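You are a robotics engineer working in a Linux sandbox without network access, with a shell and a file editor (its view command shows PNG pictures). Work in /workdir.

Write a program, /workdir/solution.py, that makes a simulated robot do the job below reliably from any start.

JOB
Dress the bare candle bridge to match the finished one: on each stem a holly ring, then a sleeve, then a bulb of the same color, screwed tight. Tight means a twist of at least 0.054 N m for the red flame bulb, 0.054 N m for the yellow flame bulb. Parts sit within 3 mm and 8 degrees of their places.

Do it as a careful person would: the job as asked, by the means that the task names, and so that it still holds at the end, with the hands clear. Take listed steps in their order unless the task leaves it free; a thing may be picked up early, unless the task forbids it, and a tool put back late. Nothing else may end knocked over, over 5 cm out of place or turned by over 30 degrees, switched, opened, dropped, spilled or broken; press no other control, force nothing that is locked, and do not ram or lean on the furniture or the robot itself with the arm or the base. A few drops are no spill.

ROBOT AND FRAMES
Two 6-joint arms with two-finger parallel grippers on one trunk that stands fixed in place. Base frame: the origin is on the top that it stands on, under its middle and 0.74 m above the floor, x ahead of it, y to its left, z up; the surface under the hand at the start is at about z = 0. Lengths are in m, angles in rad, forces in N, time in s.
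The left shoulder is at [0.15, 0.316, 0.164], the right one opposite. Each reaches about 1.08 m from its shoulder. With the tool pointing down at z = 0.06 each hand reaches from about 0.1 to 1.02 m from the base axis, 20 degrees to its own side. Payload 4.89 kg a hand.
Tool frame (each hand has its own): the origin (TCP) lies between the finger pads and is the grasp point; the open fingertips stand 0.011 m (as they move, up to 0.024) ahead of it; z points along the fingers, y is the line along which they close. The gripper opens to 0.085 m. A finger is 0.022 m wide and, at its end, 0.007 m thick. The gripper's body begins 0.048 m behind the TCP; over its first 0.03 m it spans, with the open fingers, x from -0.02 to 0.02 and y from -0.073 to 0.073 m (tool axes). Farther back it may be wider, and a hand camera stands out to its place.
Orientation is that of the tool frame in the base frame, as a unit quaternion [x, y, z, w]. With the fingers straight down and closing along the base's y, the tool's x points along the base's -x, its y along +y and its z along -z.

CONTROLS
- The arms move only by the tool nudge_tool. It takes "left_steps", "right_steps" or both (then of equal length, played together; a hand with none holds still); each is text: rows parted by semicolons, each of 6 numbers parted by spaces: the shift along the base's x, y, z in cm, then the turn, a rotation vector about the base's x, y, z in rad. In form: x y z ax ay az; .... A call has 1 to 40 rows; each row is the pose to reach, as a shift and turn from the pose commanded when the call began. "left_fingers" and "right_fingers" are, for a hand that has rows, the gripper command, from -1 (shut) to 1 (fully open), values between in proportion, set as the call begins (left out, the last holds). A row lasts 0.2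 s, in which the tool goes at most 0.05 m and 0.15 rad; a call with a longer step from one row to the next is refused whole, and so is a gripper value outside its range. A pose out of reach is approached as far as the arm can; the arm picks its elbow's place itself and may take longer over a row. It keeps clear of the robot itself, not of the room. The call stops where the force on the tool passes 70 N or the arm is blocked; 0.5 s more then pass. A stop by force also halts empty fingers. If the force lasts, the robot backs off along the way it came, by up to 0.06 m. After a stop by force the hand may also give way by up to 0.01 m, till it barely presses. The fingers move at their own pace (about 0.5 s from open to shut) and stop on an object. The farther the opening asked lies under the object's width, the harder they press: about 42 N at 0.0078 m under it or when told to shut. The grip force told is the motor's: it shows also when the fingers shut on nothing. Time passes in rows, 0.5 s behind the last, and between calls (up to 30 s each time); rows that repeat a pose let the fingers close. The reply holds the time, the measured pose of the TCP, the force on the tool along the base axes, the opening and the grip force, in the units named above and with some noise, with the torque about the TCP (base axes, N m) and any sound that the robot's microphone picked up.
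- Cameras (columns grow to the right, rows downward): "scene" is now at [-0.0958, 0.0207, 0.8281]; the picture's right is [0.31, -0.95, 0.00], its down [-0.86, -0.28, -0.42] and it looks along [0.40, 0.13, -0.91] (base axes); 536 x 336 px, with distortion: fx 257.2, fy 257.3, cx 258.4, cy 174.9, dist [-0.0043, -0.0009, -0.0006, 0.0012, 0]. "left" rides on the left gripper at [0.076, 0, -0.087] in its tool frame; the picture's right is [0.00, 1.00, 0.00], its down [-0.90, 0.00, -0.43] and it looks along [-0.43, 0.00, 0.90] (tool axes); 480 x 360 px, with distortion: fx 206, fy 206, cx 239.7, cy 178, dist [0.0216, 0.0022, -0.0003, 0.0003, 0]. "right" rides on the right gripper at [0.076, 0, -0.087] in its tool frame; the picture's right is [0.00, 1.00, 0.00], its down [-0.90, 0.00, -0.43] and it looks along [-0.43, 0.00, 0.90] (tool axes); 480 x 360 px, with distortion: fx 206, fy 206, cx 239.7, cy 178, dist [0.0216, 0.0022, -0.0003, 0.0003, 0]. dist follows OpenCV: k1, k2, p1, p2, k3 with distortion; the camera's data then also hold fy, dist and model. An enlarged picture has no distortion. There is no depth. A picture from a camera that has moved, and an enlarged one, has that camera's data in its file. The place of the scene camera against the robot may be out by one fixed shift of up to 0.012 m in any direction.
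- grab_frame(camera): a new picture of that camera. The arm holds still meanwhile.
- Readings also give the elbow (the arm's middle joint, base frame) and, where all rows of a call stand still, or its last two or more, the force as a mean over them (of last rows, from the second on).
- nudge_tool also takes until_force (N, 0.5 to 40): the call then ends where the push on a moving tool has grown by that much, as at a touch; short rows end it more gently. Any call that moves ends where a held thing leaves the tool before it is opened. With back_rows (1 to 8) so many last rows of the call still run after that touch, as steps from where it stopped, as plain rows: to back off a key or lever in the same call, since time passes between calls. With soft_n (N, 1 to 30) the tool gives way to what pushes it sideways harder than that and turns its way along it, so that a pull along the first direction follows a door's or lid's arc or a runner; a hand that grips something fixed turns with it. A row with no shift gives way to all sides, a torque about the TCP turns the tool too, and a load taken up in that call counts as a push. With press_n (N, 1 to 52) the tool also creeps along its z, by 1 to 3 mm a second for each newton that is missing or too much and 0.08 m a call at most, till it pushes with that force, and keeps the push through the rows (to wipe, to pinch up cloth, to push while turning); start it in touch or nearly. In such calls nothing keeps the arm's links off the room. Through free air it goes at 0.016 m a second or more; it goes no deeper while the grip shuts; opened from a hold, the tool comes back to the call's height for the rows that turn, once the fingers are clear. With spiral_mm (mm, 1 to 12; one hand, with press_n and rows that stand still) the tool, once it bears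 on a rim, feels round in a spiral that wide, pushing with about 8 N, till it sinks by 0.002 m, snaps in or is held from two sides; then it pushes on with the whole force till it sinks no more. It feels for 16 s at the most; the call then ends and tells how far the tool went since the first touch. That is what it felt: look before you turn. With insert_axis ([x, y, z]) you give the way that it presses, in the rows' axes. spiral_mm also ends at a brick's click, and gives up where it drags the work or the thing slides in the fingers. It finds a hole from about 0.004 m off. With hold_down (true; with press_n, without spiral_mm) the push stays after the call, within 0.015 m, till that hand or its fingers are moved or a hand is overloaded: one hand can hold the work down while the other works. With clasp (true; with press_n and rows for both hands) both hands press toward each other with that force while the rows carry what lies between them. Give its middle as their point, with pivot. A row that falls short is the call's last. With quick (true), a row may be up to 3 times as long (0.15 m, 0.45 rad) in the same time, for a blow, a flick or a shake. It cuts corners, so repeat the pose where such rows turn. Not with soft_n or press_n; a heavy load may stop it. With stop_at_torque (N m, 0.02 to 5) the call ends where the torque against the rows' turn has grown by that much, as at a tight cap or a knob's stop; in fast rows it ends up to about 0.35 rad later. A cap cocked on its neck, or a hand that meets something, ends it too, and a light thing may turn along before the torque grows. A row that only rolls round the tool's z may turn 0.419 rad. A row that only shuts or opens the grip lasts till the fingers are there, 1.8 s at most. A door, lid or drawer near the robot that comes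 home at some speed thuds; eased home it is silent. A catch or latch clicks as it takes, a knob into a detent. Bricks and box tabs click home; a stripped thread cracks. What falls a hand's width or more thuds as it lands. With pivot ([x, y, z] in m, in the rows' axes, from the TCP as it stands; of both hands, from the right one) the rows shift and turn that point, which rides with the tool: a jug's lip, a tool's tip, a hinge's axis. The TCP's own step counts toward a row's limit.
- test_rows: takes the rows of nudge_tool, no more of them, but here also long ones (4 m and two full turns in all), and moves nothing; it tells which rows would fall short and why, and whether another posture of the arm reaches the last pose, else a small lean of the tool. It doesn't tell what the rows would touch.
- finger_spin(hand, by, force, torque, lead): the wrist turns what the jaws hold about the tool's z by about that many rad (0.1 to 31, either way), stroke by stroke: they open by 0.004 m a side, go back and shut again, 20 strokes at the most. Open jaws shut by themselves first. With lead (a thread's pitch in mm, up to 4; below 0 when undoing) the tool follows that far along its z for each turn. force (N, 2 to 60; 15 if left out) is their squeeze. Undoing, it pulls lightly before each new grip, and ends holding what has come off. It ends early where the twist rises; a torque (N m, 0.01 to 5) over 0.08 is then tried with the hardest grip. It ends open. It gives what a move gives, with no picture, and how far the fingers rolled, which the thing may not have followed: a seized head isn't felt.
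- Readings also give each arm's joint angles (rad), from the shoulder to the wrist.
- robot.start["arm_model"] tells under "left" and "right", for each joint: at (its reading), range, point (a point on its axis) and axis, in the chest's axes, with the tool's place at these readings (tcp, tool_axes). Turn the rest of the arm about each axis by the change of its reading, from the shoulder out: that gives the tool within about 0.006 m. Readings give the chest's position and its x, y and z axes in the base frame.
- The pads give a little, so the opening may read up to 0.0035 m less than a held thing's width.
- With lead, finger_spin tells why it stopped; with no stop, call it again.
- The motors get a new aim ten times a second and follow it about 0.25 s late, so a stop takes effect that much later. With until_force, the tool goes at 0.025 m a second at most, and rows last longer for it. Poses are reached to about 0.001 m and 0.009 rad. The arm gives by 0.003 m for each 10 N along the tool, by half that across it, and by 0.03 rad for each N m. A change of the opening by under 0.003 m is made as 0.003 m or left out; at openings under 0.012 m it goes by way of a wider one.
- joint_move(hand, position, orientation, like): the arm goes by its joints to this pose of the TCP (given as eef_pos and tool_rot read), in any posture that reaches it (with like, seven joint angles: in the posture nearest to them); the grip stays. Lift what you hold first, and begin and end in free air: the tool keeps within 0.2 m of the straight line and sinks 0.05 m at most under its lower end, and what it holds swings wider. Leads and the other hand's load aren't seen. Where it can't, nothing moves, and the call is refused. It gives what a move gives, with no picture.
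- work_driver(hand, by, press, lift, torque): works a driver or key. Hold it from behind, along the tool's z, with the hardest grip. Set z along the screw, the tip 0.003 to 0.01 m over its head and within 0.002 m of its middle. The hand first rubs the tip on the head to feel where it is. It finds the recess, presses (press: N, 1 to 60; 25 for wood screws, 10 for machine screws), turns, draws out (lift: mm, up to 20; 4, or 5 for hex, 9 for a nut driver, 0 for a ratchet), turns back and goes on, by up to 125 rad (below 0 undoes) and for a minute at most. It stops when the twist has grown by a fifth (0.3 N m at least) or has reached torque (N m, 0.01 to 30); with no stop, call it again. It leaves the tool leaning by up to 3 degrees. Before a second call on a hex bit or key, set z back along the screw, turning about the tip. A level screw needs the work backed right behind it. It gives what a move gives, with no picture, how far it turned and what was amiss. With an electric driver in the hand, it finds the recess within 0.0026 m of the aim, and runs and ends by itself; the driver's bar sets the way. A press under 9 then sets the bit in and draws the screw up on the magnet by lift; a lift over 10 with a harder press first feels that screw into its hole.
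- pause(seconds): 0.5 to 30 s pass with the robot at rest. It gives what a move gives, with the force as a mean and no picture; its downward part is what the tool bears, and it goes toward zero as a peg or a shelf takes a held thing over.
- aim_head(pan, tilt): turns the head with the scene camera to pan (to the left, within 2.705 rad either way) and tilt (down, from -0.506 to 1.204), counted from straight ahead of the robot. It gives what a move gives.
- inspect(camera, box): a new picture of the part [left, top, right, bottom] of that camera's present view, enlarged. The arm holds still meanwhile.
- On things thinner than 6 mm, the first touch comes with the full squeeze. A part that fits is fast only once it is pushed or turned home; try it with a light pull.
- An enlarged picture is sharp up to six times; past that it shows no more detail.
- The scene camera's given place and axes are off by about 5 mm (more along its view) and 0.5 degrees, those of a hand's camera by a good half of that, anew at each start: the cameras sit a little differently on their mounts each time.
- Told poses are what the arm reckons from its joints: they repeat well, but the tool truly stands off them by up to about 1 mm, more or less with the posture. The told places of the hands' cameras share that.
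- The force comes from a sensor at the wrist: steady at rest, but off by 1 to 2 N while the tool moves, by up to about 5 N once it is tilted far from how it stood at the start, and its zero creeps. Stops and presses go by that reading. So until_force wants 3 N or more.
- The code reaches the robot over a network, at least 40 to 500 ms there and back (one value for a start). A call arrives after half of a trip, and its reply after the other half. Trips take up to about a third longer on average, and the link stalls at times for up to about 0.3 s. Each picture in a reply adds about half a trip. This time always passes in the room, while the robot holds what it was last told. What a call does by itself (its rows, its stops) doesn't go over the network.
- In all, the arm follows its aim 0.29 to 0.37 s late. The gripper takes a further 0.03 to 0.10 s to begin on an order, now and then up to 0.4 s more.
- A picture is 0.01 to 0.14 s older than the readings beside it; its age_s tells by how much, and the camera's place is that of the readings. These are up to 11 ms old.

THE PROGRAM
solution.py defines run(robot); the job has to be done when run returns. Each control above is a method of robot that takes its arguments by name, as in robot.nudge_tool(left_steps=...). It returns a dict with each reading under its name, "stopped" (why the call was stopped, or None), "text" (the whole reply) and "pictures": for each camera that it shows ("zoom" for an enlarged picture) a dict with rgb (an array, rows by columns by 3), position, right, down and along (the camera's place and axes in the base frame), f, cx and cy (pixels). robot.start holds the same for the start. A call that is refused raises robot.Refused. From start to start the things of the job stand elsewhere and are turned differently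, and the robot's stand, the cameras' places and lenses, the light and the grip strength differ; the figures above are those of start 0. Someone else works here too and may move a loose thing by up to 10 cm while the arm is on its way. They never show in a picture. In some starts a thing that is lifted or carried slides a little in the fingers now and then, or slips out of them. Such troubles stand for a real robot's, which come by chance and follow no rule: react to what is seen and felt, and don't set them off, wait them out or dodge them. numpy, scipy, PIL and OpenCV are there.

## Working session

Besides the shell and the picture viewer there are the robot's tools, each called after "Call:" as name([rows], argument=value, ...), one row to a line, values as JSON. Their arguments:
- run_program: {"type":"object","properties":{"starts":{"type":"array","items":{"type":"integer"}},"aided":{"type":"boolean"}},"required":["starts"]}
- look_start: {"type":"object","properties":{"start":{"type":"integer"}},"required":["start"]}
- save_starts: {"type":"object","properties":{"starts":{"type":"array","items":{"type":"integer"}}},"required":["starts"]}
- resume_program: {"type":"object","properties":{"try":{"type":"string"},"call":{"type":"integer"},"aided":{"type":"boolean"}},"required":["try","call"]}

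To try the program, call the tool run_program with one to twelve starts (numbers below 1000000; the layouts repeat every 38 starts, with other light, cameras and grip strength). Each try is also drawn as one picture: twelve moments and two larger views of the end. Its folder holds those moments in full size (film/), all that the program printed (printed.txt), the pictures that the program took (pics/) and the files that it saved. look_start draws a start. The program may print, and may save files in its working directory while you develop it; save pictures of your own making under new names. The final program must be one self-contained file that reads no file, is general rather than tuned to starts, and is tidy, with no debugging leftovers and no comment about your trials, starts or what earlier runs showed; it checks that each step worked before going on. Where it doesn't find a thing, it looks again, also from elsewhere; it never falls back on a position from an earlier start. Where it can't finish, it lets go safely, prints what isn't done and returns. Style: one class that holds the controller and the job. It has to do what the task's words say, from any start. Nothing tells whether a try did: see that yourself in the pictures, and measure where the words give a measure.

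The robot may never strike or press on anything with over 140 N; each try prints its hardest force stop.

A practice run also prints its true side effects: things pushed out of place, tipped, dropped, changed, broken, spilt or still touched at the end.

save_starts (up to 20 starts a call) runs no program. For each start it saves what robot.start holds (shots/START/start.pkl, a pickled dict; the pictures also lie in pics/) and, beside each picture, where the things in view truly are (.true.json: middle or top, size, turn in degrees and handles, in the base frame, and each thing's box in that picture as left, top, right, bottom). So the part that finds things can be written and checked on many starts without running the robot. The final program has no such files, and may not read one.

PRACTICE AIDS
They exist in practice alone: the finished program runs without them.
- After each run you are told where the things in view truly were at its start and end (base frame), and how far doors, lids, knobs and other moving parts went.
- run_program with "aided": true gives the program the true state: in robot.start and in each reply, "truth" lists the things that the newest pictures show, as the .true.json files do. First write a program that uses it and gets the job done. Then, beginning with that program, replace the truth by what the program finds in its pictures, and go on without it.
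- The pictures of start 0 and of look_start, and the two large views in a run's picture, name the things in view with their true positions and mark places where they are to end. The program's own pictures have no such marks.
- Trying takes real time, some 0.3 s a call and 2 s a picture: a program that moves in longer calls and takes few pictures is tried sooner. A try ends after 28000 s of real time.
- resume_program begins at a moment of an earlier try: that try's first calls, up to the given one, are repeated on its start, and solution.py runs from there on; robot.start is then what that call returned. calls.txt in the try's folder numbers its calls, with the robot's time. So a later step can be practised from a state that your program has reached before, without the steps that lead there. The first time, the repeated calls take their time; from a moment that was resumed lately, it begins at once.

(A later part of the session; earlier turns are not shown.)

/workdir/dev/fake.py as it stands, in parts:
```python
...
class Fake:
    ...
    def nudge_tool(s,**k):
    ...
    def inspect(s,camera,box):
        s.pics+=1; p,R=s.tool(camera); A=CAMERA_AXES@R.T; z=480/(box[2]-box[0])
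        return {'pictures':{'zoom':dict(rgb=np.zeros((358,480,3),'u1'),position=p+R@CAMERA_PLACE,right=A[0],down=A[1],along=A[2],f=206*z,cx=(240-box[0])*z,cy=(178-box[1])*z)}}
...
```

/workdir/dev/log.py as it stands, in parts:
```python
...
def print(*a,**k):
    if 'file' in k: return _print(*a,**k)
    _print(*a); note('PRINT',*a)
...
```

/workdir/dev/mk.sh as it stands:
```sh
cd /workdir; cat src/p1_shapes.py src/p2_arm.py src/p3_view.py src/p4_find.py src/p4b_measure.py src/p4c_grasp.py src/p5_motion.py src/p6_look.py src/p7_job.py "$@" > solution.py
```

```bash
cd /workdir; cat src/p7_job.py
```

```text
    # ------------------------------------------------------------ planning

    def stems_for(self, thing):
        """The stems that are ready for this part, the low ones first."""
        return [i for i in (0, 2, 1) if len(self.bare.fitted[i]) == KINDS.index(thing.kind)
                and abs(seated(self.bare, i, thing.kind).length - thing.length) < 0.005
                and thing.colour in (None, self.colours[i])]

    def stem_poses(self, hand, held, index):
        """Tool poses that hold a part at the mouth of a stem; order lists those with room, the best first.

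        Where the fingers have no room at the seat, the part is to slide the last bit by itself.
        """
        top, gap = stem_top(self.bare, index), WIDTH[held.kind]
        places, axes = poses_for(held, top + held.length / 2 * UP)
        seen = self.ranked(hand, [looking_past(held, places, axes)], axes, gap, load=thing_balls(held))
        for last_bit in (0.0, 0.02):
            depth = top[2] - seated(self.bare, index, held.kind).foot[2] - max(last_bit, 0.006)
            stages = lifted(places, -depth, 0.04, -depth / 2, 0.0)
            order = [i for i in self.ranked(hand, stages, axes, gap + PLAY) if i in seen]
            if len(order) > 1 or held.kind != "ring":
                break
        return Rec(places=places, axes=axes, order=order, last_bit=last_bit)

    def free_grasps(self, hand, thing, grasps):
        """Indices of the grasps for which this hand has room, the best first."""
        places, axes, above = (stacked(grasps, field) for field in ("place", "axes", "above"))
        stages = [places, places + 0.012 * UP, (places + above) / 2, *lifted(above, 0.0, 0.025, 0.05)]
        openings, penalty, order = stacked(grasps, "opening"), stacked(grasps, "penalty"), []
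        for opening in np.unique(openings):
            group = np.nonzero(openings == opening)[0]
            order += list(group[self.ranked(
                hand, [stage[group] for stage in stages], axes[group], opening, penalty[group], thing)])
        return order

    def plan(self, thing):
        """The most useful way to take a part: a hand, grasps in order, and what they allow."""
        grasps, plans = grasps_of(thing), []
        for hand in (self.hand, OTHER[self.hand]):
            order = self.free_grasps(hand, thing, grasps)
            direct = [i for i in order if grasps[i].use == TO_STEM]
            for i in direct[:4]:
                held = as_held(thing, grasps[i].place, grasps[i].axes)
                if any(len(self.stem_poses(hand, held, index).order) > 1 for index in self.stems_for(thing)):
                    return Rec(hand=hand, order=[i] + [j for j in direct if j != i], use=TO_STEM)
            standing = [i for i in order if grasps[i].use == TO_STAND]
            plans += [Rec(hand=hand, order=indices, use=use)
                      for use, indices in ((TO_STAND, standing), (TO_MOVE, order)) if indices]
        return max(plans, key=lambda plan: (plan.use, -grasps[plan.order[0]].opening), default=None)

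    def choose(self, kind):
        """The part to take next, with its plan; it may be one that lies in the way."""
        wanted = [thing for thing in self.parts if thing.kind == kind]
        fitting = [thing for thing in wanted if self.stems_for(thing)]
        options = [(thing, plan) for thing in fitting or wanted if (plan := self.plan(thing))]
        if options:
            return max(options, key=lambda option: (
                option[0].score > 0.3, self.stems_for(option[0]) != [1], option[1].use, option[1].hand == self.hand))
        for blocked in fitting:
            for thing in sorted(self.parts, key=lambda t: np.linalg.norm(middle(t) - middle(blocked)))[1:]:
                near = distance_between(thing_balls(thing), thing_balls(blocked)) < 0.05
                if near and (plan := self.plan(thing)):
                    return thing, plan
            if is_lying(blocked):
                return blocked, Rec(hand="left" if blocked.foot[1] > 0 else "right")
        self.outdated = True
        raise Failed(f"no {kind} that is still needed was found within reach")

    # ------------------------------------------------------------ handling parts

    def forget(self, thing):
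        self.parts = [other for other in self.parts if other is not thing]

    def examine(self, thing):
        """Looks at a part and its neighbours from above, and measures it closely."""
        self.look_round(middle(thing))
        near = [other for other in self.parts
                if other.kind == thing.kind and np.linalg.norm((middle(other) - middle(thing))[:2]) < 0.03]
        if not near:
            raise Failed(f"the {thing.kind} is no longer where it was")
        guess = min(near, key=lambda other: np.linalg.norm(middle(other) - middle(thing)))
        view = self.close_up(guess, 0.02)
        thing = grounded(view, measure_loose(view, guess))
        self.forget(guess)
        if thing.score < 0.4:
            raise Failed(f"what looked like a {thing.kind} is none")
        self.parts.append(thing)
        return thing

    def pick(self, thing, plan):
        """Takes a part with the first of the planned grasps that can be reached, and lifts it."""
        grasps = grasps_of(thing)
        opening = grasps[plan.order[0]].opening
        order = [i for i in plan.order if grasps[i].opening == opening]
        i = self.go_to_any(stacked(grasps, "above"), stacked(grasps, "axes"), order, opening)
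        view = self.close_up(thing)
        seen = grounded(view, measure_loose(view, thing, 0.002, sure=True))
        if seen.score < 0.4:
            raise Failed(f"the {thing.kind} is no longer where it was")
        grasp = grasps_of(seen)[i]
        if not self.feel(grasp.place + 0.012 * UP, grasp.axes, shift=0.02, until_force=10):
            self.feel(grasp.place, grasp.axes, shift=0.006, until_force=8)
        is_down = self.pose()[0][2] < grasp.place[2] + 0.003
        if is_down:
            self.set_fingers(grasp.width - SQUEEZE)
        place, axes = self.pose()
        if is_down and -0.003 < self.gap() - grasp.width < opening - grasp.width - 0.004:
            self.forget(thing)
            self.held = changed(as_held(seen, place, axes), width=grasp.width, up=axes[2],
                                origin=middle(seen), use=plan.use, tries=0)
        else:
            self.set_fingers(opening)
        self.rise(0.012, shift=0.01)
        self.slide(grasp.above)
        if not self.held:
            raise Failed(f"the fingers did not get hold of the {thing.kind}")

    def roll_aside(self, thing):
        """Rolls a lying part toward its freer side, in short strokes of the shut fingertips."""
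        others = self.scene(self.hand, without=thing).things
        way = max((side * unit(np.cross(UP, thing.axis)) for side in (1, -1)),
                  key=lambda way: distance_between(thing_balls(moved(thing, 0.02 * way)), others))
        crown = middle(thing) + 0.002 * way + (BULB_RADIUS + fingertip(0)) * UP
        places = np.tile(crown, (len(YAWS), 1))
        axes = np.array([tool_down(heading(way) + yaw) for yaw in YAWS])
        stages = lifted(places, 0.008, 0.03, 0.07) + lifted(places + 0.028 * way, 0.008)
        for hand in (self.hand, OTHER[self.hand]):
            if order := self.ranked(hand, stages, axes, 0.0, np.abs(np.sin(YAWS)), thing):
                self.use(hand)
                break
        i = self.go_to_any(places + 0.03 * UP, axes, order, 0.0)
        for stroke in range(3):
            place = crown + 0.007 * stroke * way
            self.slide(place + 0.007 * UP, axes[i], shift=0.015)
            if not self.feel(place - 0.004 * UP, axes[i], shift=0.002, until_force=3):
                break
            self.slide(self.pose()[0] + 0.014 * way - 0.0007 * UP, axes[i], shift=0.003)
            self.rise(0.008, shift=0.004)
            self.forget(thing)
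            thing = moved(thing, 0.007 * way)
            self.parts.append(thing)

    def fetch(self, kind):
        """Picks up the part that is to be handled next, or makes room for the fingers."""
        thing, plan = self.choose(kind)
        self.use(plan.hand)
        thing = self.examine(thing)
        plan = self.plan(thing)
        if plan:
            self.use(plan.hand)
            self.pick(thing, plan)
        elif is_lying(thing):
            self.roll_aside(thing)
        else:
            raise Failed(f"there is no room to take the {thing.kind}")

    def measure_held(self):
        """Looks how the part lies between the fingers now; tells whether it could be made out."""
        view = self.close_up(moved(self.held, *self.pose()), 0.008)
        seen = moved(self.held, view.tool_place, view.tool_axes)
        for _ in range(3):
            guess, seen = seen, measure_held(view, seen)
            if np.linalg.norm(seen.foot - guess.foot) < 0.0015:
                break
        if seen.score > 0.35:
            self.held = as_held(seen, view.tool_place, view.tool_axes)
        return seen.score > 0.35

    def release(self):
        self.held = None
        self.set_fingers(self.gap() + PLAY)

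    def free_spots(self, near):
        """Places on the bare table with room round them, the nearest first."""
        x, y = np.mgrid[0.15:self.wall - 0.15:0.035, -0.42:0.43:0.035]
        spots = np.column_stack([x.ravel(), y.ravel(), np.zeros(x.size)])
        spots = spots[evidence(self.views, "table", spots[:, None] + circle(0.04, 0.0)) > 0.7]
        cloud = np.vstack([self.scene(self.hand).things] + [balls(SHOULDER[hand], 0.12) for hand in HANDS])
        room = (np.linalg.norm(spots[:, None, :2] - cloud[:, :2], axis=-1) - cloud[:, 3]).min(1)
        cost = np.linalg.norm(spots - near, axis=1) - 6 * np.minimum(room, 0.09)
        return [spots[i] for i in np.argsort(cost) if room[i] > 0.05]

    def set_down(self):
        """Puts the held part on a free spot, if possible one from which it can go to its stem."""
        held = self.held
        upright = held.use == TO_STAND or abs(held.up @ held.axis) > 0.7
        height = held.length / 2 if upright else BULB_RADIUS
        enough = TO_STAND if held.kind == "sleeve" and not upright else TO_STEM
        options = []
        for spot in self.free_spots(held.origin)[:30]:
            places, axes = poses_for(held, spot + height * UP, resting_up(held, upright))
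            order = self.ranked(self.hand, lifted(places, 0.003, 0.025, 0.05, 0.1), axes, held.width + PLAY)
            for i in order[:1] if upright else order[:12:2]:
                plan = self.plan(moved(held, places[i], axes[i]))
                options.append((plan.use if plan else -1, spot, places[i], axes[i]))
            if options and (max(option[0] for option in options) >= enough or not self.stems_for(held)):
                break
        if not options:
            raise Failed(f"there is no free spot for the {held.kind}")
        _, spot, place, axes = max(options, key=lambda option: option[0])
        self.travel(inverse_kinematics(self.hand, place + 0.05 * UP, axes))
        if held.width == WIDTH[held.kind]:
            self.measure_held()
        axes = turn_between(axes @ resting_up(self.held, upright), UP) @ axes
        place = spot + height * UP - axes @ middle(self.held)
        if not self.feel(place + 0.012 * UP, axes, shift=0.025, until_force=6):
            self.feel(place - 0.004 * UP, axes, shift=0.002, until_force=3)
        self.parts.append(changed(moved(self.held, *self.pose()), score=0.5))
        self.release()
        self.rise(0.05, shift=0.02)

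    # ------------------------------------------------------------ dressing a stem

    def locate_stem(self, index):
        top = stem_top(self.bare, index)
        socket = measure_socket(self.close_up(part("socket", top), 0.009), top)
        if socket.score < 0.35:
            self.outdated = True
            raise Failed("the stem is no longer where it was")
        self.bare.foot = self.bare.foot + socket.foot - top
        return socket.foot

    def lower_onto(self, mouth, axes):
        """Lowers the held part onto a stem or into its socket; tells whether it went on."""

        def depth():
            return mouth[2] - self.pose()[0][2]

        self.slide(mouth + 0.012 * UP, axes, shift=0.02)
        touched = (self.feel(mouth + 0.003 * UP, axes, shift=0.004, until_force=8)
                   or self.feel(mouth - 0.011 * UP, axes, shift=0.002, until_force=6))
        if self.held.kind != "bulb":
            return depth() > 0.006
        if touched and 0.0015 < depth() < 0.004:
            self.feel(mouth - 0.007 * UP, axes, shift=0.001, until_force=10)
        if touched and 0.004 < depth() < 0.0095:
            return True
        place = self.pose()[0]
        caught = self.feel(place + 0.006 * UP, axes, shift=0.001, until_force=5)
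        if caught:
            self.slide(place, axes, shift=0.002)
        return bool(caught)

    def enter(self, index, poses):
        """Brings the lower end of the held part onto a stem; returns the tool's place at its mouth."""
        self.go_to_any(looking_past(self.held, poses.places, poses.axes), poses.axes, poses.order)
        for aim in (0.0, -0.0012, 0.0012, -0.0024, 0.0024):
            if not self.measure_held():
                raise Failed(f"the {self.held.kind} could not be made out in the fingers")
            top, axes = self.locate_stem(index), self.pose()[1]
            axes = turn_between(axes @ self.held.axis, UP) @ axes
            mouth = top - axes @ self.held.foot + aim * level(heading(axes[:, 2]))
            if self.lower_onto(mouth, axes):
                return mouth
            self.slide(mouth + 0.012 * UP, axes, shift=0.01, until_force=8)
            self.slide(looking_past(self.held, mouth, axes), axes)
        raise Failed(f"the {self.held.kind} does not go onto its stem")

    def slip_on(self, index, poses):
        """Puts the held ring or sleeve over a stem and down to its seat."""
        mouth, kind = self.enter(index, poses), self.held.kind
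        seat = seated(self.bare, index, kind)
        place = mouth - (STEM_TOPS[index] - seat.foot[2]) * UP
        for _ in range(3):
            touched = self.feel(place + max(poses.last_bit, 0.008) * UP, shift=0.005, until_force=10)
            if not touched and not poses.last_bit:
                self.feel(place - 0.003 * UP, shift=0.002, until_force=5)
            self.release()
            self.slide(mouth + 0.03 * UP if kind == "ring" else place + 0.04 * UP)
            seen = measure_fitted(self.close_up(seat), seat)
            short = seen.foot[2] - seat.foot[2]
            if seen.score < 0.4:
                break
            if short < 0.0025:
                self.bare.fitted[index].append(kind)
                return
            self.slide(place + short * UP, shift=0.01, until_force=8)
            self.set_fingers(WIDTH[kind] - SQUEEZE)
        self.set_fingers(WIDTH[kind] + PLAY)
        self.outdated = True
        raise Failed(f"the {kind} was not seen on its seat")

    def stand_in(self, index, poses):
        """Stands the held bulb in a socket."""
        self.enter(index, poses)
        self.release()
        self.bare.fitted[index].append("bulb")
        self.screwed[index] = 0.0
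        self.rise(0.04, shift=0.015)

    def deliver(self):
        """Takes the held part to a stem that is ready for it, or else to the table."""
        self.held.tries += 1
        if self.held.use == TO_STEM and self.held.tries < 3:
            for index in self.stems_for(self.held):
                poses = self.stem_poses(self.hand, self.held, index)
                if poses.order:
                    return (self.stand_in if self.held.kind == "bulb" else self.slip_on)(index, poses)
        return self.set_down()

    def twist_after(self, angle):
        """Rolls the tool by this angle, and reads the torque about the upright."""
        place, axes = self.pose()
        self.follow(np.array([place] * 3), np.array([axes @ turn(angle * UP)] * 3))
        return self.reading[f"{self.hand}_torque"][2]

    def try_twist(self):
        """Turns the bulb on in small steps with a firm grip; returns the twist that it then holds."""
        slack, twists = self.twist_after(0), []
        self.set_fingers(WIDTH["bulb"] - 0.003)
        while len(twists) < 20 and max(twists, default=0) < TWIST_WANTED:
            twists.append(self.twist_after(0.02) - slack)
        self.set_fingers(WIDTH["bulb"] + PLAY)
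        return np.mean(twists[-2:])

    def spin(self, index, angle):
        """Turns the bulb in or out along its thread; tells whether the twist ended that."""
        reply = self.call("finger_spin", hand=self.hand, by=angle, torque=0.07 if angle > 0 else 0.3,
                          lead=np.copysign(2000 * np.pi * (THREAD_END - THREAD_START) / THREAD_ANGLE, angle))
        self.screwed[index] += np.copysign(reply["fingers rolled"], angle)
        return "twist" in reply["text"]

    def tighten(self, index):
        """Takes a bulb that stands in its socket from above and screws it tight."""
        depth = np.interp(self.screwed[index], [0, THREAD_ANGLE], [THREAD_START, THREAD_END])
        bulb = part("bulb", stem_top(self.bare, index) - depth * UP)
        axes = np.array([tool_down(yaw) for yaw in YAWS])
        places = np.tile(bulb.foot + 0.042 * UP, (len(YAWS), 1))
        for hand in (self.hand, OTHER[self.hand]):
            roll = np.nan_to_num(inverse_kinematics(hand, places, axes)[:, 5])
            order = self.ranked(hand, lifted(places, 0.0, 0.02, 0.06), axes, WIDTH["bulb"] + PLAY, np.abs(roll))
            if order:
                self.use(hand)
                break
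        i = self.go_to_any(places + 0.06 * UP, axes, order, WIDTH["bulb"] + PLAY)
        seen = measure_fitted(self.close_up(bulb), bulb)
        if seen.score < 0.35 or seen.axis[2] < np.cos(0.2):
            self.bare.fitted[index].pop()
            self.outdated = True
            raise Failed("the bulb does not stand in its socket")
        self.slide(places[i], axes[i], shift=0.015, until_force=8)
        for _ in range(6):
            left = 1.3 * THREAD_ANGLE - self.screwed[index]
            if left < 1:
                break
            if self.spin(index, min(10.0, left)) and (twist := self.try_twist()) > 1.3 * TWIST_NEEDED:
                if self.screwed[index] > 0.6 * THREAD_ANGLE:
                    self.tight[index] = True
                    print(f"The bulb on stem {index + 1} is tight at {twist:.2f} N m.")
                    return
                self.spin(index, -self.screwed[index])
                self.feel(places[i] - 0.002 * UP, shift=0.002, until_force=5)
                self.set_fingers(WIDTH["bulb"] + PLAY)
        self.screwed[index] = THREAD_ANGLE
        raise Failed("the bulb did not get tight")

    # ------------------------------------------------------------ the job

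    def missing(self):
        fitted = self.bare.fitted if self.bare else [[]] * 3
        return [(kind, index) for kind in KINDS for index in range(3) if kind not in fitted[index]]

    def step(self):
        """Does the next thing that the job needs."""
        if self.outdated:
            return self.survey()
        for hand in (self.hand, OTHER[self.hand]):
            if not self.mount[hand].any():
                self.use(hand)
                return self.calibrate()
        if self.held:
            return self.deliver()
        for index in range(3):
            if "bulb" in self.bare.fitted[index] and not self.tight[index]:
                return self.tighten(index)
        return self.fetch(self.missing()[0][0])

    def withdraw(self):
        """Lets go of a part that is still held, and takes both arms out of the way."""
        if self.held:
            try:
                self.set_down()
            except Failed:
                if self.held:
                    self.feel(self.pose()[0] * [1, 1, 0], shift=0.005, until_force=3)
                    self.release()
        self.park()

    def run(self):
        failures = 0
        for _ in range(MOST_STEPS):
            if all(self.tight) or failures > MOST_FAILURES:
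                break
            try:
                self.step()
            except Failed as failure:
                print(f"Trying again: {failure}.")
                failures += 1
        try:
            self.withdraw()
        except Failed as failure:
            print(f"The hand could not be taken away: {failure}.")
        for kind, index in self.missing():
            print(f"Not done: the {kind} on stem {index + 1}.")
        for index in np.nonzero(np.logical_not(self.tight))[0]:
            print(f"Not done: screwing tight the bulb on stem {index + 1}.")


def run(robot):
    BridgeDresser(robot).run()
```

```bash
cd /workdir; cat dev/log.py; cat dev/rs.py; grep -n "226\|220" runs/025_start12/calls.txt | cut -c1-600 | head; python3 - <<'E'
import pickle
L=pickle.load(open('runs/025_start12/log.pkl','rb'))
print(type(L), L.keys() if isinstance(L,dict) else len(L))
E
```

```text
# DEV
import pickle,sys,traceback,time
np.set_printoptions(precision=4,suppress=True,linewidth=200)
_LOG=open('log.txt','w'); _PICS=[]; _FITS=[]; _STATES={}; _E=[]
def note(*a): print('%6.1f'%_E[0].reading['time_s'],*a,file=_LOG,flush=True)
def mm(v): return np.round(1000*np.asarray(v),1).tolist()
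_print=print
def print(*a,**k):
    if 'file' in k: return _print(*a,**k)
    _print(*a); note('PRINT',*a)
def _wrap(name):
    f=globals()[name]
    def g(view,thing,*a,**k):
        out=f(view,thing,*a,**k); who=sys._getframe(1).f_code.co_name
        if who!='find_parts':
            t0=part('socket',thing) if name=='measure_socket' else thing
            _FITS.append(dict(fn=name,who=who,pic=view.index,before=vars(t0),after=vars(out),args=(a,k)))
            if who!='calibrate':
                R=view.tool_axes.T if name=='measure_held' else np.eye(3)
                note('  fit',who,out.kind,'pic',view.index,'score %.2f'%out.score,'at',mm(middle(out)),'dfoot',mm(R@(out.foot-t0.foot)),'daxis %.1f'%np.degrees(np.arccos(np.clip(out.axis@t0.axis,-1,1))),'z %.3f'%out.axis[2])
        return out
    globals()[name]=g
for _n in('measure_loose','measure_held','measure_socket','measure_fitted'): _wrap(_n)
class Exp(BridgeDresser):
    n=0
    def call(s,control,**a):
        r=super().call(control,**a); s.n+=1; h=s.hand
        extra=[x for x in r['text'].split('\n') if x and not x.startswith(('left_','right_','chest','head','time_s','right joint','left joint'))] if control!='inspect' else []
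        if control!='inspect' and (extra or 'until_force' in a or sys._getframe(2).f_code.co_name in('twist_after','set_fingers')):
            who=[f.name for f in traceback.extract_stack() if f.name not in('follow','feel','slide','call','g','rise')][-1]
            note('  #%d'%s.n,who,'p',mm(s.pose()[0]),'F',np.round(r[h+'_wrist_force'],1).tolist(),'Tz',r[h+'_torque'][2],'gap',r[h+'_finger_gap'],*[x[:130] for x in extra])
        return r
    def step(s):
        _STATES[s.n]=pickle.dumps({k:v for k,v in vars(s).items() if k not in('robot','reading','views')})
        return super().step()
    def picture(s,box):
        v=super().picture(box); v.index=len(_PICS); p=dict(v.picture); p['rgb']=cv2.imencode('.png',p['rgb'])[1]
        _PICS.append(dict(pic=p,mount=s.mount[s.hand],hand=s.hand,q={h:s.joints(h) for h in HANDS},gap=s.gap(),wide=tuple(box)==WIDE_BOX,t=s.reading['time_s'],offset=s.offset[s.hand]))
        return v
def _trace(name):
    f=getattr(BridgeDresser,name)
    def g(s,*a,**k):
        note('#%d'%s.n,name,s.hand,*[x if not isinstance(x,Rec) else (x.kind,x.colour,x.length,mm(middle(x)),x.axis.round(2).tolist()) for x in a if not hasattr(x,'order') and not isinstance(x,np.ndarray)])
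        out=f(s,*a,**k)
        if name=='survey':
            note('  bare',mm(s.bare.foot),round(s.bare.yaw,2),round(getattr(s.bare,"score",9),2),'fin',mm(s.finished.foot),round(s.finished.score,2),s.colours,'boards',len(s.boards))
            for x in s.parts: note('  part',x.kind,x.colour,x.length,mm(middle(x)),x.axis.round(2).tolist(),round(x.score,2))
        if name=='calibrate': note('  mount',mm(s.mount[s.hand]),'bare',mm(s.bare.foot))
        if name=='lower_onto': note('  depth',mm(a[0][2]-s.pose()[0][2]),out,'off',mm((s.pose()[0]-a[0])@level(heading(a[1][:,2]))))
        return out
    setattr(Exp,name,g)
for _n in('survey','calibrate','examine','pick','set_down','lower_onto','slip_on','stand_in','tighten','roll_aside','check_stems'): _trace(_n)
def run(robot):
    e=Exp(robot); _E.append(e)
    try:
        if 'STATES' in globals():
            t=min(STATES,key=lambda t:abs(t-robot.start['time_s'])); vars(e).update(pickle.loads(STATES[t]))
            if 'pictures' in STATES_EXTRA: robot.start['pictures']={**robot.start.get('pictures',{}),**{h:dict(STATES_EXTRA['pictures'][h],rgb=np.zeros((360,480,3),'u1')) for h in HANDS}}
        globals().get('experiment',Exp.run)(e)
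    except Exception: print(traceback.format_exc())
    note('END cpu',time.process_time())
    pickle.dump(dict(pics=_PICS,fits=_FITS,states=_STATES),open('log.pkl','wb'))
# python3 dev/rs.py extra.py RUN:CALL ...  -> solution.py with embedded states
import sys,os,re
args=sys.argv[1:]; sys.argv=['x']
exec(open('/workdir/dev/lg.py').read())
S={}
for a in args[1:]:
    r,n=a.split(':'); n=int(n); (_,L),=runs(r)
    t=float(next(l for l in open(f'/workdir/runs/{r}/calls.txt') if l.split()[0]==str(n)).split()[1])
    if 'states' in L: S[t]=L['states'][n]
    else:
        f=next(f for f in L['fits'] if f['fn']=='measure_held' and L['pics'][f['pic']]['t']>t); e=L['pics'][f['pic']]; v=view(L,f['pic'])
        g=next(g for g in L['fits'] if g['who']=='locate_stem' and g['pic']>f['pic'])
        txt=[l for l in open(f'/workdir/runs/{r}/log.txt')]
        idx=int(next(l for l in txt if f'#{n} stand_in' in l).split()[-1])
        yaw=[float(re.search(r'\] (-?[\d.]+) ',l).group(1)) for l in txt if '  bare [' in l and float(l.split()[0])<t][-1]
        b=fixture('bridge',[0,0,yaw],fitted=[['ring','sleeve'] for _ in range(3)]); b.foot=g['before']['foot']-stem_top(b,idx)
        S[t]=pickle.dumps(dict(hand=e['hand'],mount={h:e['mount'] for h in HANDS},offset={h:e['offset'] for h in HANDS},bare=b,held=as_held(Rec(**f['before']),v.tool_place,v.tool_axes),outdated=False,index=idx,wall=0.64))
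st=pickle.load(open('/workdir/shots/%d/start.pkl'%(int(r.split('start')[1])%38),'rb'))
X=dict(pictures={h:{k:float(st['pictures'][h][k]) for k in('f','cx','cy')} for h in HANDS})
os.system('sh /workdir/dev/mk.sh /workdir/dev/log.py')
open('/workdir/solution.py','a').write('\nSTATES=%r\nSTATES_EXTRA=%r\n'%(S,X)+(open(args[0]).read() if args[0]!='-' else ''))
114:114 220.4 s nudge_tool
117:117 226.1 s nudge_tool
118:118 226.2 s inspect
220:220 510.3 s nudge_tool
226:226 527.3 s nudge_tool
<class 'dict'> dict_keys(['pics', 'fits', 'states'])
```

```bash
cd /workdir; cat runs/025_start5/printed.txt | head -30; grep -n "spin p\|PRINT\|depth" runs/025_start5/log.txt | cut -c1-200 | head -90
```

```text
Trying again: the bulb did not get tight.
Trying again: the bulb did not get tight.
The bulb on stem 2 is tight at 0.16 N m.
Trying again: the bulb did not get tight.
Trying again: the bulb did not get tight.
The bulb on stem 1 is tight at 0.15 N m.
Trying again: the bulb did not get tight.
The bulb on stem 3 is tight at 0.11 N m.
29: 158.9   depth 10.4 True off -0.2
47: 198.2   depth 10.8 True off 0.2
65: 236.5   depth 10.7 True off -0.1
85: 275.2   depth 10.3 True off 0.0
103: 311.4   depth 11.6 True off 0.3
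121: 353.3   depth 11.4 True off 0.4
139: 392.6   depth 4.4 True off -0.0
144: 444.3   #205 spin p [369.1, -164.6, 174.2] F [-0.5, 0.0, 0.2] Tz 0.0 gap 0.0319 fingers rolled: 10.001 strokes: 5
145: 490.2   #206 spin p [368.9, -164.6, 170.5] F [-0.2, 0.0, -0.1] Tz 0.0 gap 0.0325 fingers rolled: 8.709 strokes: 6 stopped: the twist at the wrist rose to the torque asked for
169: 537.8   #230 spin p [368.9, -164.5, 170.5] F [0.0, 0.0, 0.1] Tz -0.01 gap 0.0319 fingers rolled: 0.017 strokes: 2 stopped: the twist at the wrist rose to the torque asked for
193: 585.9   #254 spin p [369.0, -164.2, 170.5] F [-1.2, -0.5, 0.0] Tz 0.0 gap 0.0325 fingers rolled: 0.017 strokes: 2 stopped: the twist at the wrist rose to the torque asked for
217: 633.4   #278 spin p [369.4, -163.8, 170.7] F [-0.7, -0.4, -0.4] Tz 0.0 gap 0.0325 fingers rolled: 0.017 strokes: 2 stopped: the twist at the wrist rose to the torque asked for
241: 681.5   #302 spin p [370.0, -164.0, 170.9] F [0.0, -0.1, -0.1] Tz 0.0 gap 0.0325 fingers rolled: 0.017 strokes: 2 stopped: the twist at the wrist rose to the torque asked for
265: 717.9 PRINT Trying again: the bulb did not get tight.
269: 738.1   #329 spin p [369.3, -164.8, 171.0] F [-0.8, -0.5, -0.4] Tz 0.01 gap 0.0319 fingers rolled: 0.017 strokes: 2 stopped: the twist at the wrist rose to the torque asked for
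293: 785.9   #353 spin p [369.2, -164.9, 171.1] F [-0.7, -0.1, -0.1] Tz 0.0 gap 0.0319 fingers rolled: 0.017 strokes: 2 stopped: the twist at the wrist rose to the torque asked for
317: 833.8   #377 spin p [369.0, -165.2, 171.1] F [-0.2, -0.2, -1.0] Tz 0.01 gap 0.0325 fingers rolled: 0.017 strokes: 2 stopped: the twist at the wrist rose to the torque asked for
341: 877.0   #401 spin p [368.6, -165.4, 171.2] F [-0.5, -1.0, -0.1] Tz 0.02 gap 0.0325 fingers rolled: 0.017 strokes: 2 stopped: the twist at the wrist rose to the torque asked for
365: 920.4   #425 spin p [368.4, -164.9, 171.1] F [0.0, -0.4, -0.1] Tz 0.01 gap 0.0325 fingers rolled: 0.0 strokes: 2 stopped: the twist at the wrist rose to the torque asked for
389: 967.9   #449 spin p [367.9, -164.7, 171.3] F [-0.4, -1.2, -0.4] Tz 0.02 gap 0.0319 fingers rolled: 0.017 strokes: 2 stopped: the twist at the wrist rose to the torque asked for
413:1004.3 PRINT Trying again: the bulb did not get tight.
417:1025.0   #476 spin p [369.1, -165.5, 171.4] F [-0.7, 0.0, 0.6] Tz 0.02 gap 0.0319 fingers rolled: 0.017 strokes: 2 stopped: the twist at the wrist rose to the torque asked for
441:1072.9   #500 spin p [369.0, -165.8, 171.4] F [-0.2, -0.4, -0.2] Tz 0.02 gap 0.0319 fingers rolled: 0.017 strokes: 2 stopped: the twist at the wrist rose to the torque asked for
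463:1107.2 PRINT The bulb on stem 2 is tight at 0.16 N m.
478:1143.4   depth 4.9 True off 0.4
483:1196.5   #543 spin p [283.7, -167.0, 128.7] F [-0.3, -0.4, -1.0] Tz 0.01 gap 0.0319 fingers rolled: 10.001 strokes: 5
484:1242.5   #544 spin p [283.3, -166.5, 125.4] F [-1.5, -0.7, -0.7] Tz 0.01 gap 0.0319 fingers rolled: 8.814 strokes: 6 stopped: the twist at the wrist rose to the torque asked for
508:1290.6   #568 spin p [283.4, -166.3, 125.3] F [-0.6, 0.4, -0.2] Tz -0.01 gap 0.0319 fingers rolled: 0.017 strokes: 2 stopped: the twist at the wrist rose to the torque asked for
532:1338.5   #592 spin p [283.6, -165.9, 125.3] F [-0.6, -0.1, -1.6] Tz -0.01 gap 0.0319 fingers rolled: 0.017 strokes: 2 stopped: the twist at the wrist rose to the torque asked for
556:1385.7   #616 spin p [284.0, -165.8, 125.1] F [-1.3, -0.2, -1.5] Tz -0.02 gap 0.0319 fingers rolled: 0.017 strokes: 2 stopped: the twist at the wrist rose to the torque asked for
580:1433.1   #640 spin p [283.8, -166.3, 125.0] F [-1.1, 0.4, -0.8] Tz -0.01 gap 0.0325 fingers rolled: 0.017 strokes: 2 stopped: the twist at the wrist rose to the torque asked for
604:1469.6 PRINT Trying again: the bulb did not get tight.
608:1490.0   #667 spin p [284.1, -167.4, 126.9] F [-1.1, 0.1, -0.6] Tz 0.01 gap 0.0319 fingers rolled: 0.017 strokes: 2 stopped: the twist at the wrist rose to the torque asked for
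632:1537.8   #691 spin p [283.7, -166.9, 126.7] F [-0.7, -0.2, -1.1] Tz 0.0 gap 0.0325 fingers rolled: 0.017 strokes: 2 stopped: the twist at the wrist rose to the torque asked for
656:1585.6   #715 spin p [283.2, -167.1, 126.6] F [-0.9, 0.6, -1.8] Tz 0.0 gap 0.0325 fingers rolled: 0.017 strokes: 2 stopped: the twist at the wrist rose to the torque asked for
680:1633.1   #739 spin p [282.5, -167.0, 126.5] F [-0.6, -0.2, -1.7] Tz 0.0 gap 0.0325 fingers rolled: 0.017 strokes: 2 stopped: the twist at the wrist rose to the torque asked for
704:1681.8   #763 spin p [282.0, -166.4, 126.4] F [-0.9, 0.3, -1.0] Tz 0.0 gap 0.0325 fingers rolled: 0.017 strokes: 2 stopped: the twist at the wrist rose to the torque asked for
728:1738.1   #787 spin p [281.9, -165.5, 126.5] F [-1.1, 0.7, -1.7] Tz -0.01 gap 0.0325 fingers rolled: 0.017 strokes: 2 stopped: the twist at the wrist rose to the torque asked for
752:1775.0 PRINT Trying again: the bulb did not get tight.
756:1792.8   #814 spin p [284.3, -167.3, 126.3] F [-1.0, 0.2, -0.8] Tz 0.02 gap 0.0319 fingers rolled: 0.017 strokes: 2 stopped: the twist at the wrist rose to the torque asked for
780:1840.3   #838 spin p [283.5, -168.0, 126.5] F [-1.5, 0.2, -0.9] Tz 0.01 gap 0.0319 fingers rolled: 0.017 strokes: 2 stopped: the twist at the wrist rose to the torque asked for
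804:1888.1   #862 spin p [283.2, -167.3, 126.4] F [-1.2, 0.4, -1.9] Tz 0.0 gap 0.0325 fingers rolled: 0.017 strokes: 2 stopped: the twist at the wrist rose to the torque asked for
828:1935.9   #886 spin p [282.9, -166.9, 126.3] F [0.0, 1.0, -1.2] Tz 0.0 gap 0.0325 fingers rolled: 0.017 strokes: 2 stopped: the twist at the wrist rose to the torque asked for
852:1984.2   #910 spin p [282.3, -166.5, 126.2] F [-0.2, 0.1, -1.0] Tz 0.01 gap 0.0325 fingers rolled: 0.017 strokes: 2 stopped: the twist at the wrist rose to the torque asked for
876:2031.4   #934 spin p [282.4, -166.0, 126.3] F [-0.3, 0.1, -0.7] Tz 0.0 gap 0.0319 fingers rolled: 0.017 strokes: 2 stopped: the twist at the wrist rose to the torque asked for
895:2061.7 PRINT The bulb on stem 1 is tight at 0.15 N m.
910:2095.7   depth 5.0 True off 0.9
915:2147.9   #974 spin p [453.4, -162.2, 128.3] F [-0.8, 0.2, -0.8] Tz 0.0 gap 0.0325 fingers rolled: 10.001 strokes: 5
916:2193.5   #975 spin p [453.5, -162.1, 125.6] F [-0.9, 0.5, -1.4] Tz -0.01 gap 0.0319 fingers rolled: 8.709 strokes: 6 stopped: the twist at the wrist rose to the torque asked for
940:2240.8   #999 spin p [453.6, -162.3, 125.6] F [-1.0, 0.6, -0.7] Tz 0.01 gap 0.0325 fingers rolled: 0.017 strokes: 2 stopped: the twist at the wrist rose to the torque asked for
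964:2288.8   #1023 spin p [453.4, -162.6, 125.7] F [-1.2, -0.2, -1.0] Tz 0.01 gap 0.0325 fingers rolled: 0.0 strokes: 2 stopped: the twist at the wrist rose to the torque asked for
988:2336.7   #1047 spin p [452.6, -162.8, 125.7] F [-1.3, 0.4, -1.7] Tz -0.01 gap 0.0319 fingers rolled: 0.017 strokes: 2 stopped: the twist at the wrist rose to the torque asked for
1012:2384.5   #1071 spin p [452.3, -162.4, 125.7] F [-0.6, -0.5, -1.1] Tz 0.0 gap 0.0319 fingers rolled: 0.017 strokes: 2 stopped: the twist at the wrist rose to the torque asked for
1036:2420.9 PRINT Trying again: the bulb did not get tight.
1040:2441.3   #1098 spin p [454.5, -162.5, 126.9] F [-0.9, 0.1, -0.9] Tz 0.01 gap 0.0325 fingers rolled: 0.017 strokes: 2 stopped: the twist at the wrist rose to the torque asked for
1064:2489.1   #1122 spin p [454.3, -162.9, 126.9] F [-0.6, 0.3, -0.9] Tz 0.0 gap 0.0325 fingers rolled: 0.017 strokes: 2 stopped: the twist at the wrist rose to the torque asked for
1088:2536.7   #1146 spin p [453.5, -163.2, 126.6] F [-1.0, 0.8, -0.8] Tz 0.02 gap 0.0325 fingers rolled: 0.017 strokes: 2 stopped: the twist at the wrist rose to the torque asked for
1112:2584.9   #1170 spin p [453.3, -163.2, 126.3] F [-0.5, 0.7, -1.1] Tz 0.02 gap 0.0319 fingers rolled: 0.017 strokes: 2 stopped: the twist at the wrist rose to the torque asked for
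1132:2616.7 PRINT The bulb on stem 3 is tight at 0.11 N m.
```

```bash
cd /workdir; python3 - <<'E'
import re,glob
for r in sorted(glob.glob('runs/025_*')):
    seq=[];out=[]
    for l in open(r+'/log.txt'):
        m=re.search(r'(twist_after|set_fingers|spin) p .* Tz (\S+) gap (\S+)',l)
        if m and m.group(1)=='twist_after': seq.append(m.group(2)); g=m.group(3)
        elif m and m.group(1)=='spin' or 'PRINT' in l:
            if seq: out.append(' '.join(str(int(round(100*float(x)))) for x in seq)+'  gap '+g); seq=[]
            if 'tight at' in l: out.append('   -> '+l.split('PRINT')[1].strip())
    print(r); print('\n'.join(out[:14]))
E
grep -h "depth" runs/025_*/log.txt | awk '$3<9.6' | cut -c1-80
```

```text
runs/025_start12
0 2 6 3 6 4 6 14  gap 0.0211
   -> The bulb on stem 1 is tight at 0.10 N m.
runs/025_start15
-2 8 7 8 8 6 8 8 17  gap 0.0216
   -> The bulb on stem 1 is tight at 0.15 N m.
-3 6 8 7 8 9  gap 0.0216
   -> The bulb on stem 2 is tight at 0.11 N m.
-1 7 6 7 9 7 7 10 8 8 7 13  gap 0.0212
   -> The bulb on stem 3 is tight at 0.11 N m.
runs/025_start2
-2 6 8 10  gap 0.0219
   -> The bulb on stem 1 is tight at 0.11 N m.
-1 9 8 8 9 10 9 9 9 10 19  gap 0.0216
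   -> The bulb on stem 2 is tight at 0.15 N m.
-1 5 2 7 6 10 7 5 8 18  gap 0.0213
   -> The bulb on stem 3 is tight at 0.14 N m.
runs/025_start35
1 10 14  gap 0.0215
   -> The bulb on stem 1 is tight at 0.11 N m.
1 7 8 8 8 7 16  gap 0.0211
   -> The bulb on stem 3 is tight at 0.10 N m.
-1 7 8 9 11  gap 0.0218
   -> The bulb on stem 2 is tight at 0.11 N m.
runs/025_start5
0 6 6 6 6 5 6 4 6 4 5 5 5 3 4 1 1 2 0 2 1  gap 0.0211
-1 2 2 6 4 5 5 5 6 5 4 4 3 3 4 3 1 3 2 2 3  gap 0.0217
0 5 3 3 1 4 3 3 1 5 6 7 8 6 7 5 7 8 6 6 7  gap 0.0217
1 5 5 4 3 4 2 2 2 0 3 1 1 1 3 5 5 5 4 6 6  gap 0.0217
0 6 7 4 5 4 3 3 4 4 5 2 4 3 3 2 3 2 2 4 3  gap 0.0211
1 10 5 4 8 7 7 5 7 7 6 6 6 5 3 4 5 4 3 3 2  gap 0.0211
0 2 5 5 5 6 5 7 4 5 6 5 5 7 5 4 4 3 3 4 5  gap 0.0217
1 3 2 3 2 1 2 3 4 5 8 7 9 7 8 7 8 8 6 7 7  gap 0.022
2 6 5 4 4 4 2 5 3 3 3 1 4 4 3 9 8 7 7 7 6  gap 0.0217
2 6 6 6 6 5 6 4 5 7 5 5 5 4 3 3 -2 3 5 3 2  gap 0.0211
1 3 8 7 9 7 6 8 8 8 7 6 5 5 6 7 6 5 3 3 2  gap 0.0217
1 9 9 9 8 8 6 9 6 6 6 6 8 5 5 5 4 4 5 4 1  gap 0.0211
1 4 6 8 3 9 10 10 8 8 8 7 6 6 8 2 11 10 24  gap 0.022
   -> The bulb on stem 2 is tight at 0.16 N m.
runs/025_start6
0 9 9 10 10 9 9 7 19  gap 0.0219
   -> The bulb on stem 1 is tight at 0.13 N m.
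-1 21  gap 0.0216
   -> The bulb on stem 3 is tight at 0.22 N m.
0 8 7 7 8 9 7 9 9 9 10 17  gap 0.0216
   -> The bulb on stem 2 is tight at 0.14 N m.
runs/025_start7
0 5 5 9 5 10 6 3 9 10 18  gap 0.0211
   -> The bulb on stem 1 is tight at 0.14 N m.
-1 11  gap 0.0211
   -> The bulb on stem 3 is tight at 0.12 N m.
3 10 11 12 11 12 13 12 11 14 12 26  gap 0.0218
   -> The bulb on stem 2 is tight at 0.16 N m.
runs/025_start9
0 8 8 10 10 10 10 10 9 9 29  gap 0.0216
   -> The bulb on stem 1 is tight at 0.19 N m.
1 9 10 9 9 9 10 9 9 28  gap 0.0212
   -> The bulb on stem 3 is tight at 0.18 N m.
-1 8 8 9 9 7 8 9 9 8 1 5 12  gap 0.0212
   -> The bulb on stem 2 is tight at 0.10 N m.
 373.3   depth 4.3 True off -0.4
 452.6   depth 5.8 True off 0.6
 603.8   depth 4.9 True off 0.7
 751.3   depth 5.0 True off 0.5
 465.3   depth 5.7 True off 0.6
 616.3   depth 5.3 True off 0.8
 892.8   depth 5.4 True off 0.4
 440.1   depth 5.3 True off 0.6
 623.0   depth 5.2 True off 0.5
 788.3   depth 4.2 True off 0.7
 392.6   depth 4.4 True off -0.0
1143.4   depth 4.9 True off 0.4
2095.7   depth 5.0 True off 0.9
 479.8   depth 5.2 True off 0.8
 640.8   depth 5.8 True off 0.6
 781.7   depth 5.0 True off 1.0
 432.8   depth 5.5 True off 0.5
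 588.0   depth 4.7 True off 0.5
 741.7   depth 4.4 True off 0.7
 417.4   depth 5.2 True off 0.2
 563.2   depth 5.6 True off 0.2
 711.5   depth 5.9 True off 1.1
```

```bash
cd /workdir; sed -n 139,147p runs/025_start5/log.txt | cut -c1-160; grep -n "spin p\|tighten" runs/025_start6/log.txt | head -6 | cut -c1-160; python3 -c "
import json;d=json.load(open('shots/5/pics/000_scene.true.json'));print(json.dumps(d)[:1500])" 2>/dev/null || ls shots/5 shots/5/pics
cat > dev/e20.py <<'E'
import numpy as np
def run(robot):
    r=dict(robot.start)
    h=min(('left','right'),key=lambda h:r[h+'_eef_pos'][2]); p=np.array(r[h+'_eef_pos'])
    def truth(full=False):
        q=robot.inspect(camera=h,box=[200,100,280,160]); 
        T=q['truth']
        T=T if isinstance(T,list) else T.get('things',T)
        b=[t for t in T if 'bulb' in str(t.get('name',''))]
        b=min(b,key=lambda t:np.linalg.norm(np.array(t.get('middle',t.get('top')))-p))
        if full: print(b)
        return {k:v for k,v in b.items() if k not in('name','box','size','box_px')}
    def rows(a,g=None,n=3):
        kw={h+'_steps':'; '.join(['0 0 0 0 0 %.4f'%-a]*n)}
        if g is not None: kw[h+'_fingers']=2*g/.085-1
        return robot.nudge_tool(**kw)
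    truth(True)
    for sq in (.003,.005,.008):
        q=rows(0,.0215-sq,4); print('squeeze',sq,'gap',q[h+'_finger_gap'],'force',q[h+'_gripper_force'],'Tz',q[h+'_torque'][2],truth())
        for k in range(4):
            T=[]
            for j in range(3):
                q=rows(.02); T.append(q[h+'_torque'][2])
            w=robot.pause(seconds=1.5)
            print('  ',T,'after pause',w[h+'_torque'][2],'q6',q[h+'_joint angles'][6],'gap',q[h+'_finger_gap'],'force',q[h+'_gripper_force'],truth(), q.get('sound',''))
        q=rows(0,.0315,4); print('open',q[h+'_torque'][2],truth())
E
cp dev/e20.py solution.py
```

```text
 392.6   depth 4.4 True off -0.0
 394.4   #200 set_fingers p [383.3, -156.8, 169.5] F [-0.7, 0.2, -3.6] Tz 0.02 gap 0.0325
 396.1 #201 tighten left 1
 401.0   fit tighten bulb pic 75 score 0.68 at [369.6, -165.1, 164.7] dfoot [0.5, 0.3, 0.2] daxis 0.3 z 1.000
 404.5   #204 tighten p [369.2, -165.7, 177.9] F [-0.3, 0.2, 0.5] Tz 0.0 gap 0.0325
 444.3   #205 spin p [369.1, -164.6, 174.2] F [-0.5, 0.0, 0.2] Tz 0.0 gap 0.0319 fingers rolled: 10.001 strokes: 5
 490.2   #206 spin p [368.9, -164.6, 170.5] F [-0.2, 0.0, -0.1] Tz 0.0 gap 0.0325 fingers rolled: 8.709 strokes: 6 stopped: the twist at the wrist rose to the t
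 491.6   #207 twist_after p [368.9, -164.6, 170.4] F [0.0, -0.2, -0.3] Tz 0.0 gap 0.0325
 497.9   #208 set_fingers p [368.9, -164.6, 170.5] F [0.0, -0.2, 0.0] Tz 0.0 gap 0.0217
148: 483.8 #209 tighten left 0
149: 488.9   fit tighten bulb pic 79 score 0.68 at [322.6, 125.0, 119.8] dfoot [0.7, -0.6, 0.3] daxis 0.6 z 1.000
150: 493.2   #212 tighten p [321.9, 125.2, 133.1] F [-0.2, -1.1, 0.2] Tz 0.01 gap 0.0316
151: 531.7   #213 spin p [322.3, 124.9, 129.5] F [-0.6, -0.5, 0.0] Tz 0.02 gap 0.0325 fingers rolled: 10.001 strokes: 5
152: 576.9   #214 spin p [322.1, 125.2, 126.7] F [-0.6, -0.6, 0.1] Tz -0.01 gap 0.0325 fingers rolled: 8.412 strokes: 6 stopped: the twist at the wrist rose to 
180: 644.8 #244 tighten left 2
{"time_s": 0.0, "things": [{"name": "bare candle bridge", "centre": [0.37, -0.165, 0.071], "size": [0.25, 0.072, 0.142], "yaw": -178.0, "tilt": 0, "foot_top_z": [0.0, 0.142], "box": [263, 120, 302, 194]}, {"name": "holly ring", "centre": [0.234, -0.068, 0.006], "size": [0.05, 0.05, 0.012], "yaw": 108.0, "tilt": 0, "foot_top_z": [0.0, 0.012], "box": [251, 192, 268, 207]}, {"name": "short candle sleeve", "centre": [0.176, -0.001, 0.03], "size": [0.024, 0.024, 0.06], "yaw": -158.0, "tilt": 0, "foot_top_z": [0.0, 0.06], "box": [236, 211, 245, 225]}, {"name": "holly ring", "centre": [0.204, 0.153, 0.006], "size": [0.05, 0.05, 0.012], "yaw": -11.0, "tilt": 0, "foot_top_z": [0.0, 0.012], "box": [181, 210, 197, 227]}, {"name": "tall candle sleeve", "centre": [0.306, -0.087, 0.043], "size": [0.024, 0.024, 0.085], "yaw": 10.0, "tilt": 0, "foot_top_z": [0.0, 0.085], "box": [258, 163, 266, 183]}, {"name": "holly ring", "centre": [0.182, 0.25, 0.006], "size": [0.05, 0.05, 0.012], "yaw": 32.0, "tilt": 0, "foot_top_z": [0.0, 0.012], "box": [148, 222, 165, 240]}, {"name": "short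 candle sleeve", "centre": [0.441, 0.215, 0.03], "size": [0.024, 0.024, 0.06], "yaw": 5.0, "tilt": 0, "foot_top_z": [0.0, 0.06], "box": [159, 144, 171, 160]}, {"name": "red flame bulb", "centre": [0.194, -0.297, 0.011], "size": [0.022, 0.022, 0.057], "yaw": -84.0, "tilt": 90, "foot_top_z": [0.0, 0.022], "box": [325, 196, 343, 203]}, {"name": "yellow flame bulb", "centre": [0.144, -0.201, 0.011], "size": [0.022, 0.022,
```

```bash
cd /workdir; sed -i "s/t.get('middle',t.get('top'))/t['centre']/" dev/e20.py; cp dev/e20.py solution.py; sed -n 205,210p runs/025_start5/calls.txt
```

```text
205 444.3 s finger_spin
206 490.2 s finger_spin
207 491.6 s nudge_tool
208 497.9 s nudge_tool
209 499.3 s nudge_tool
210 500.7 s nudge_tool
```

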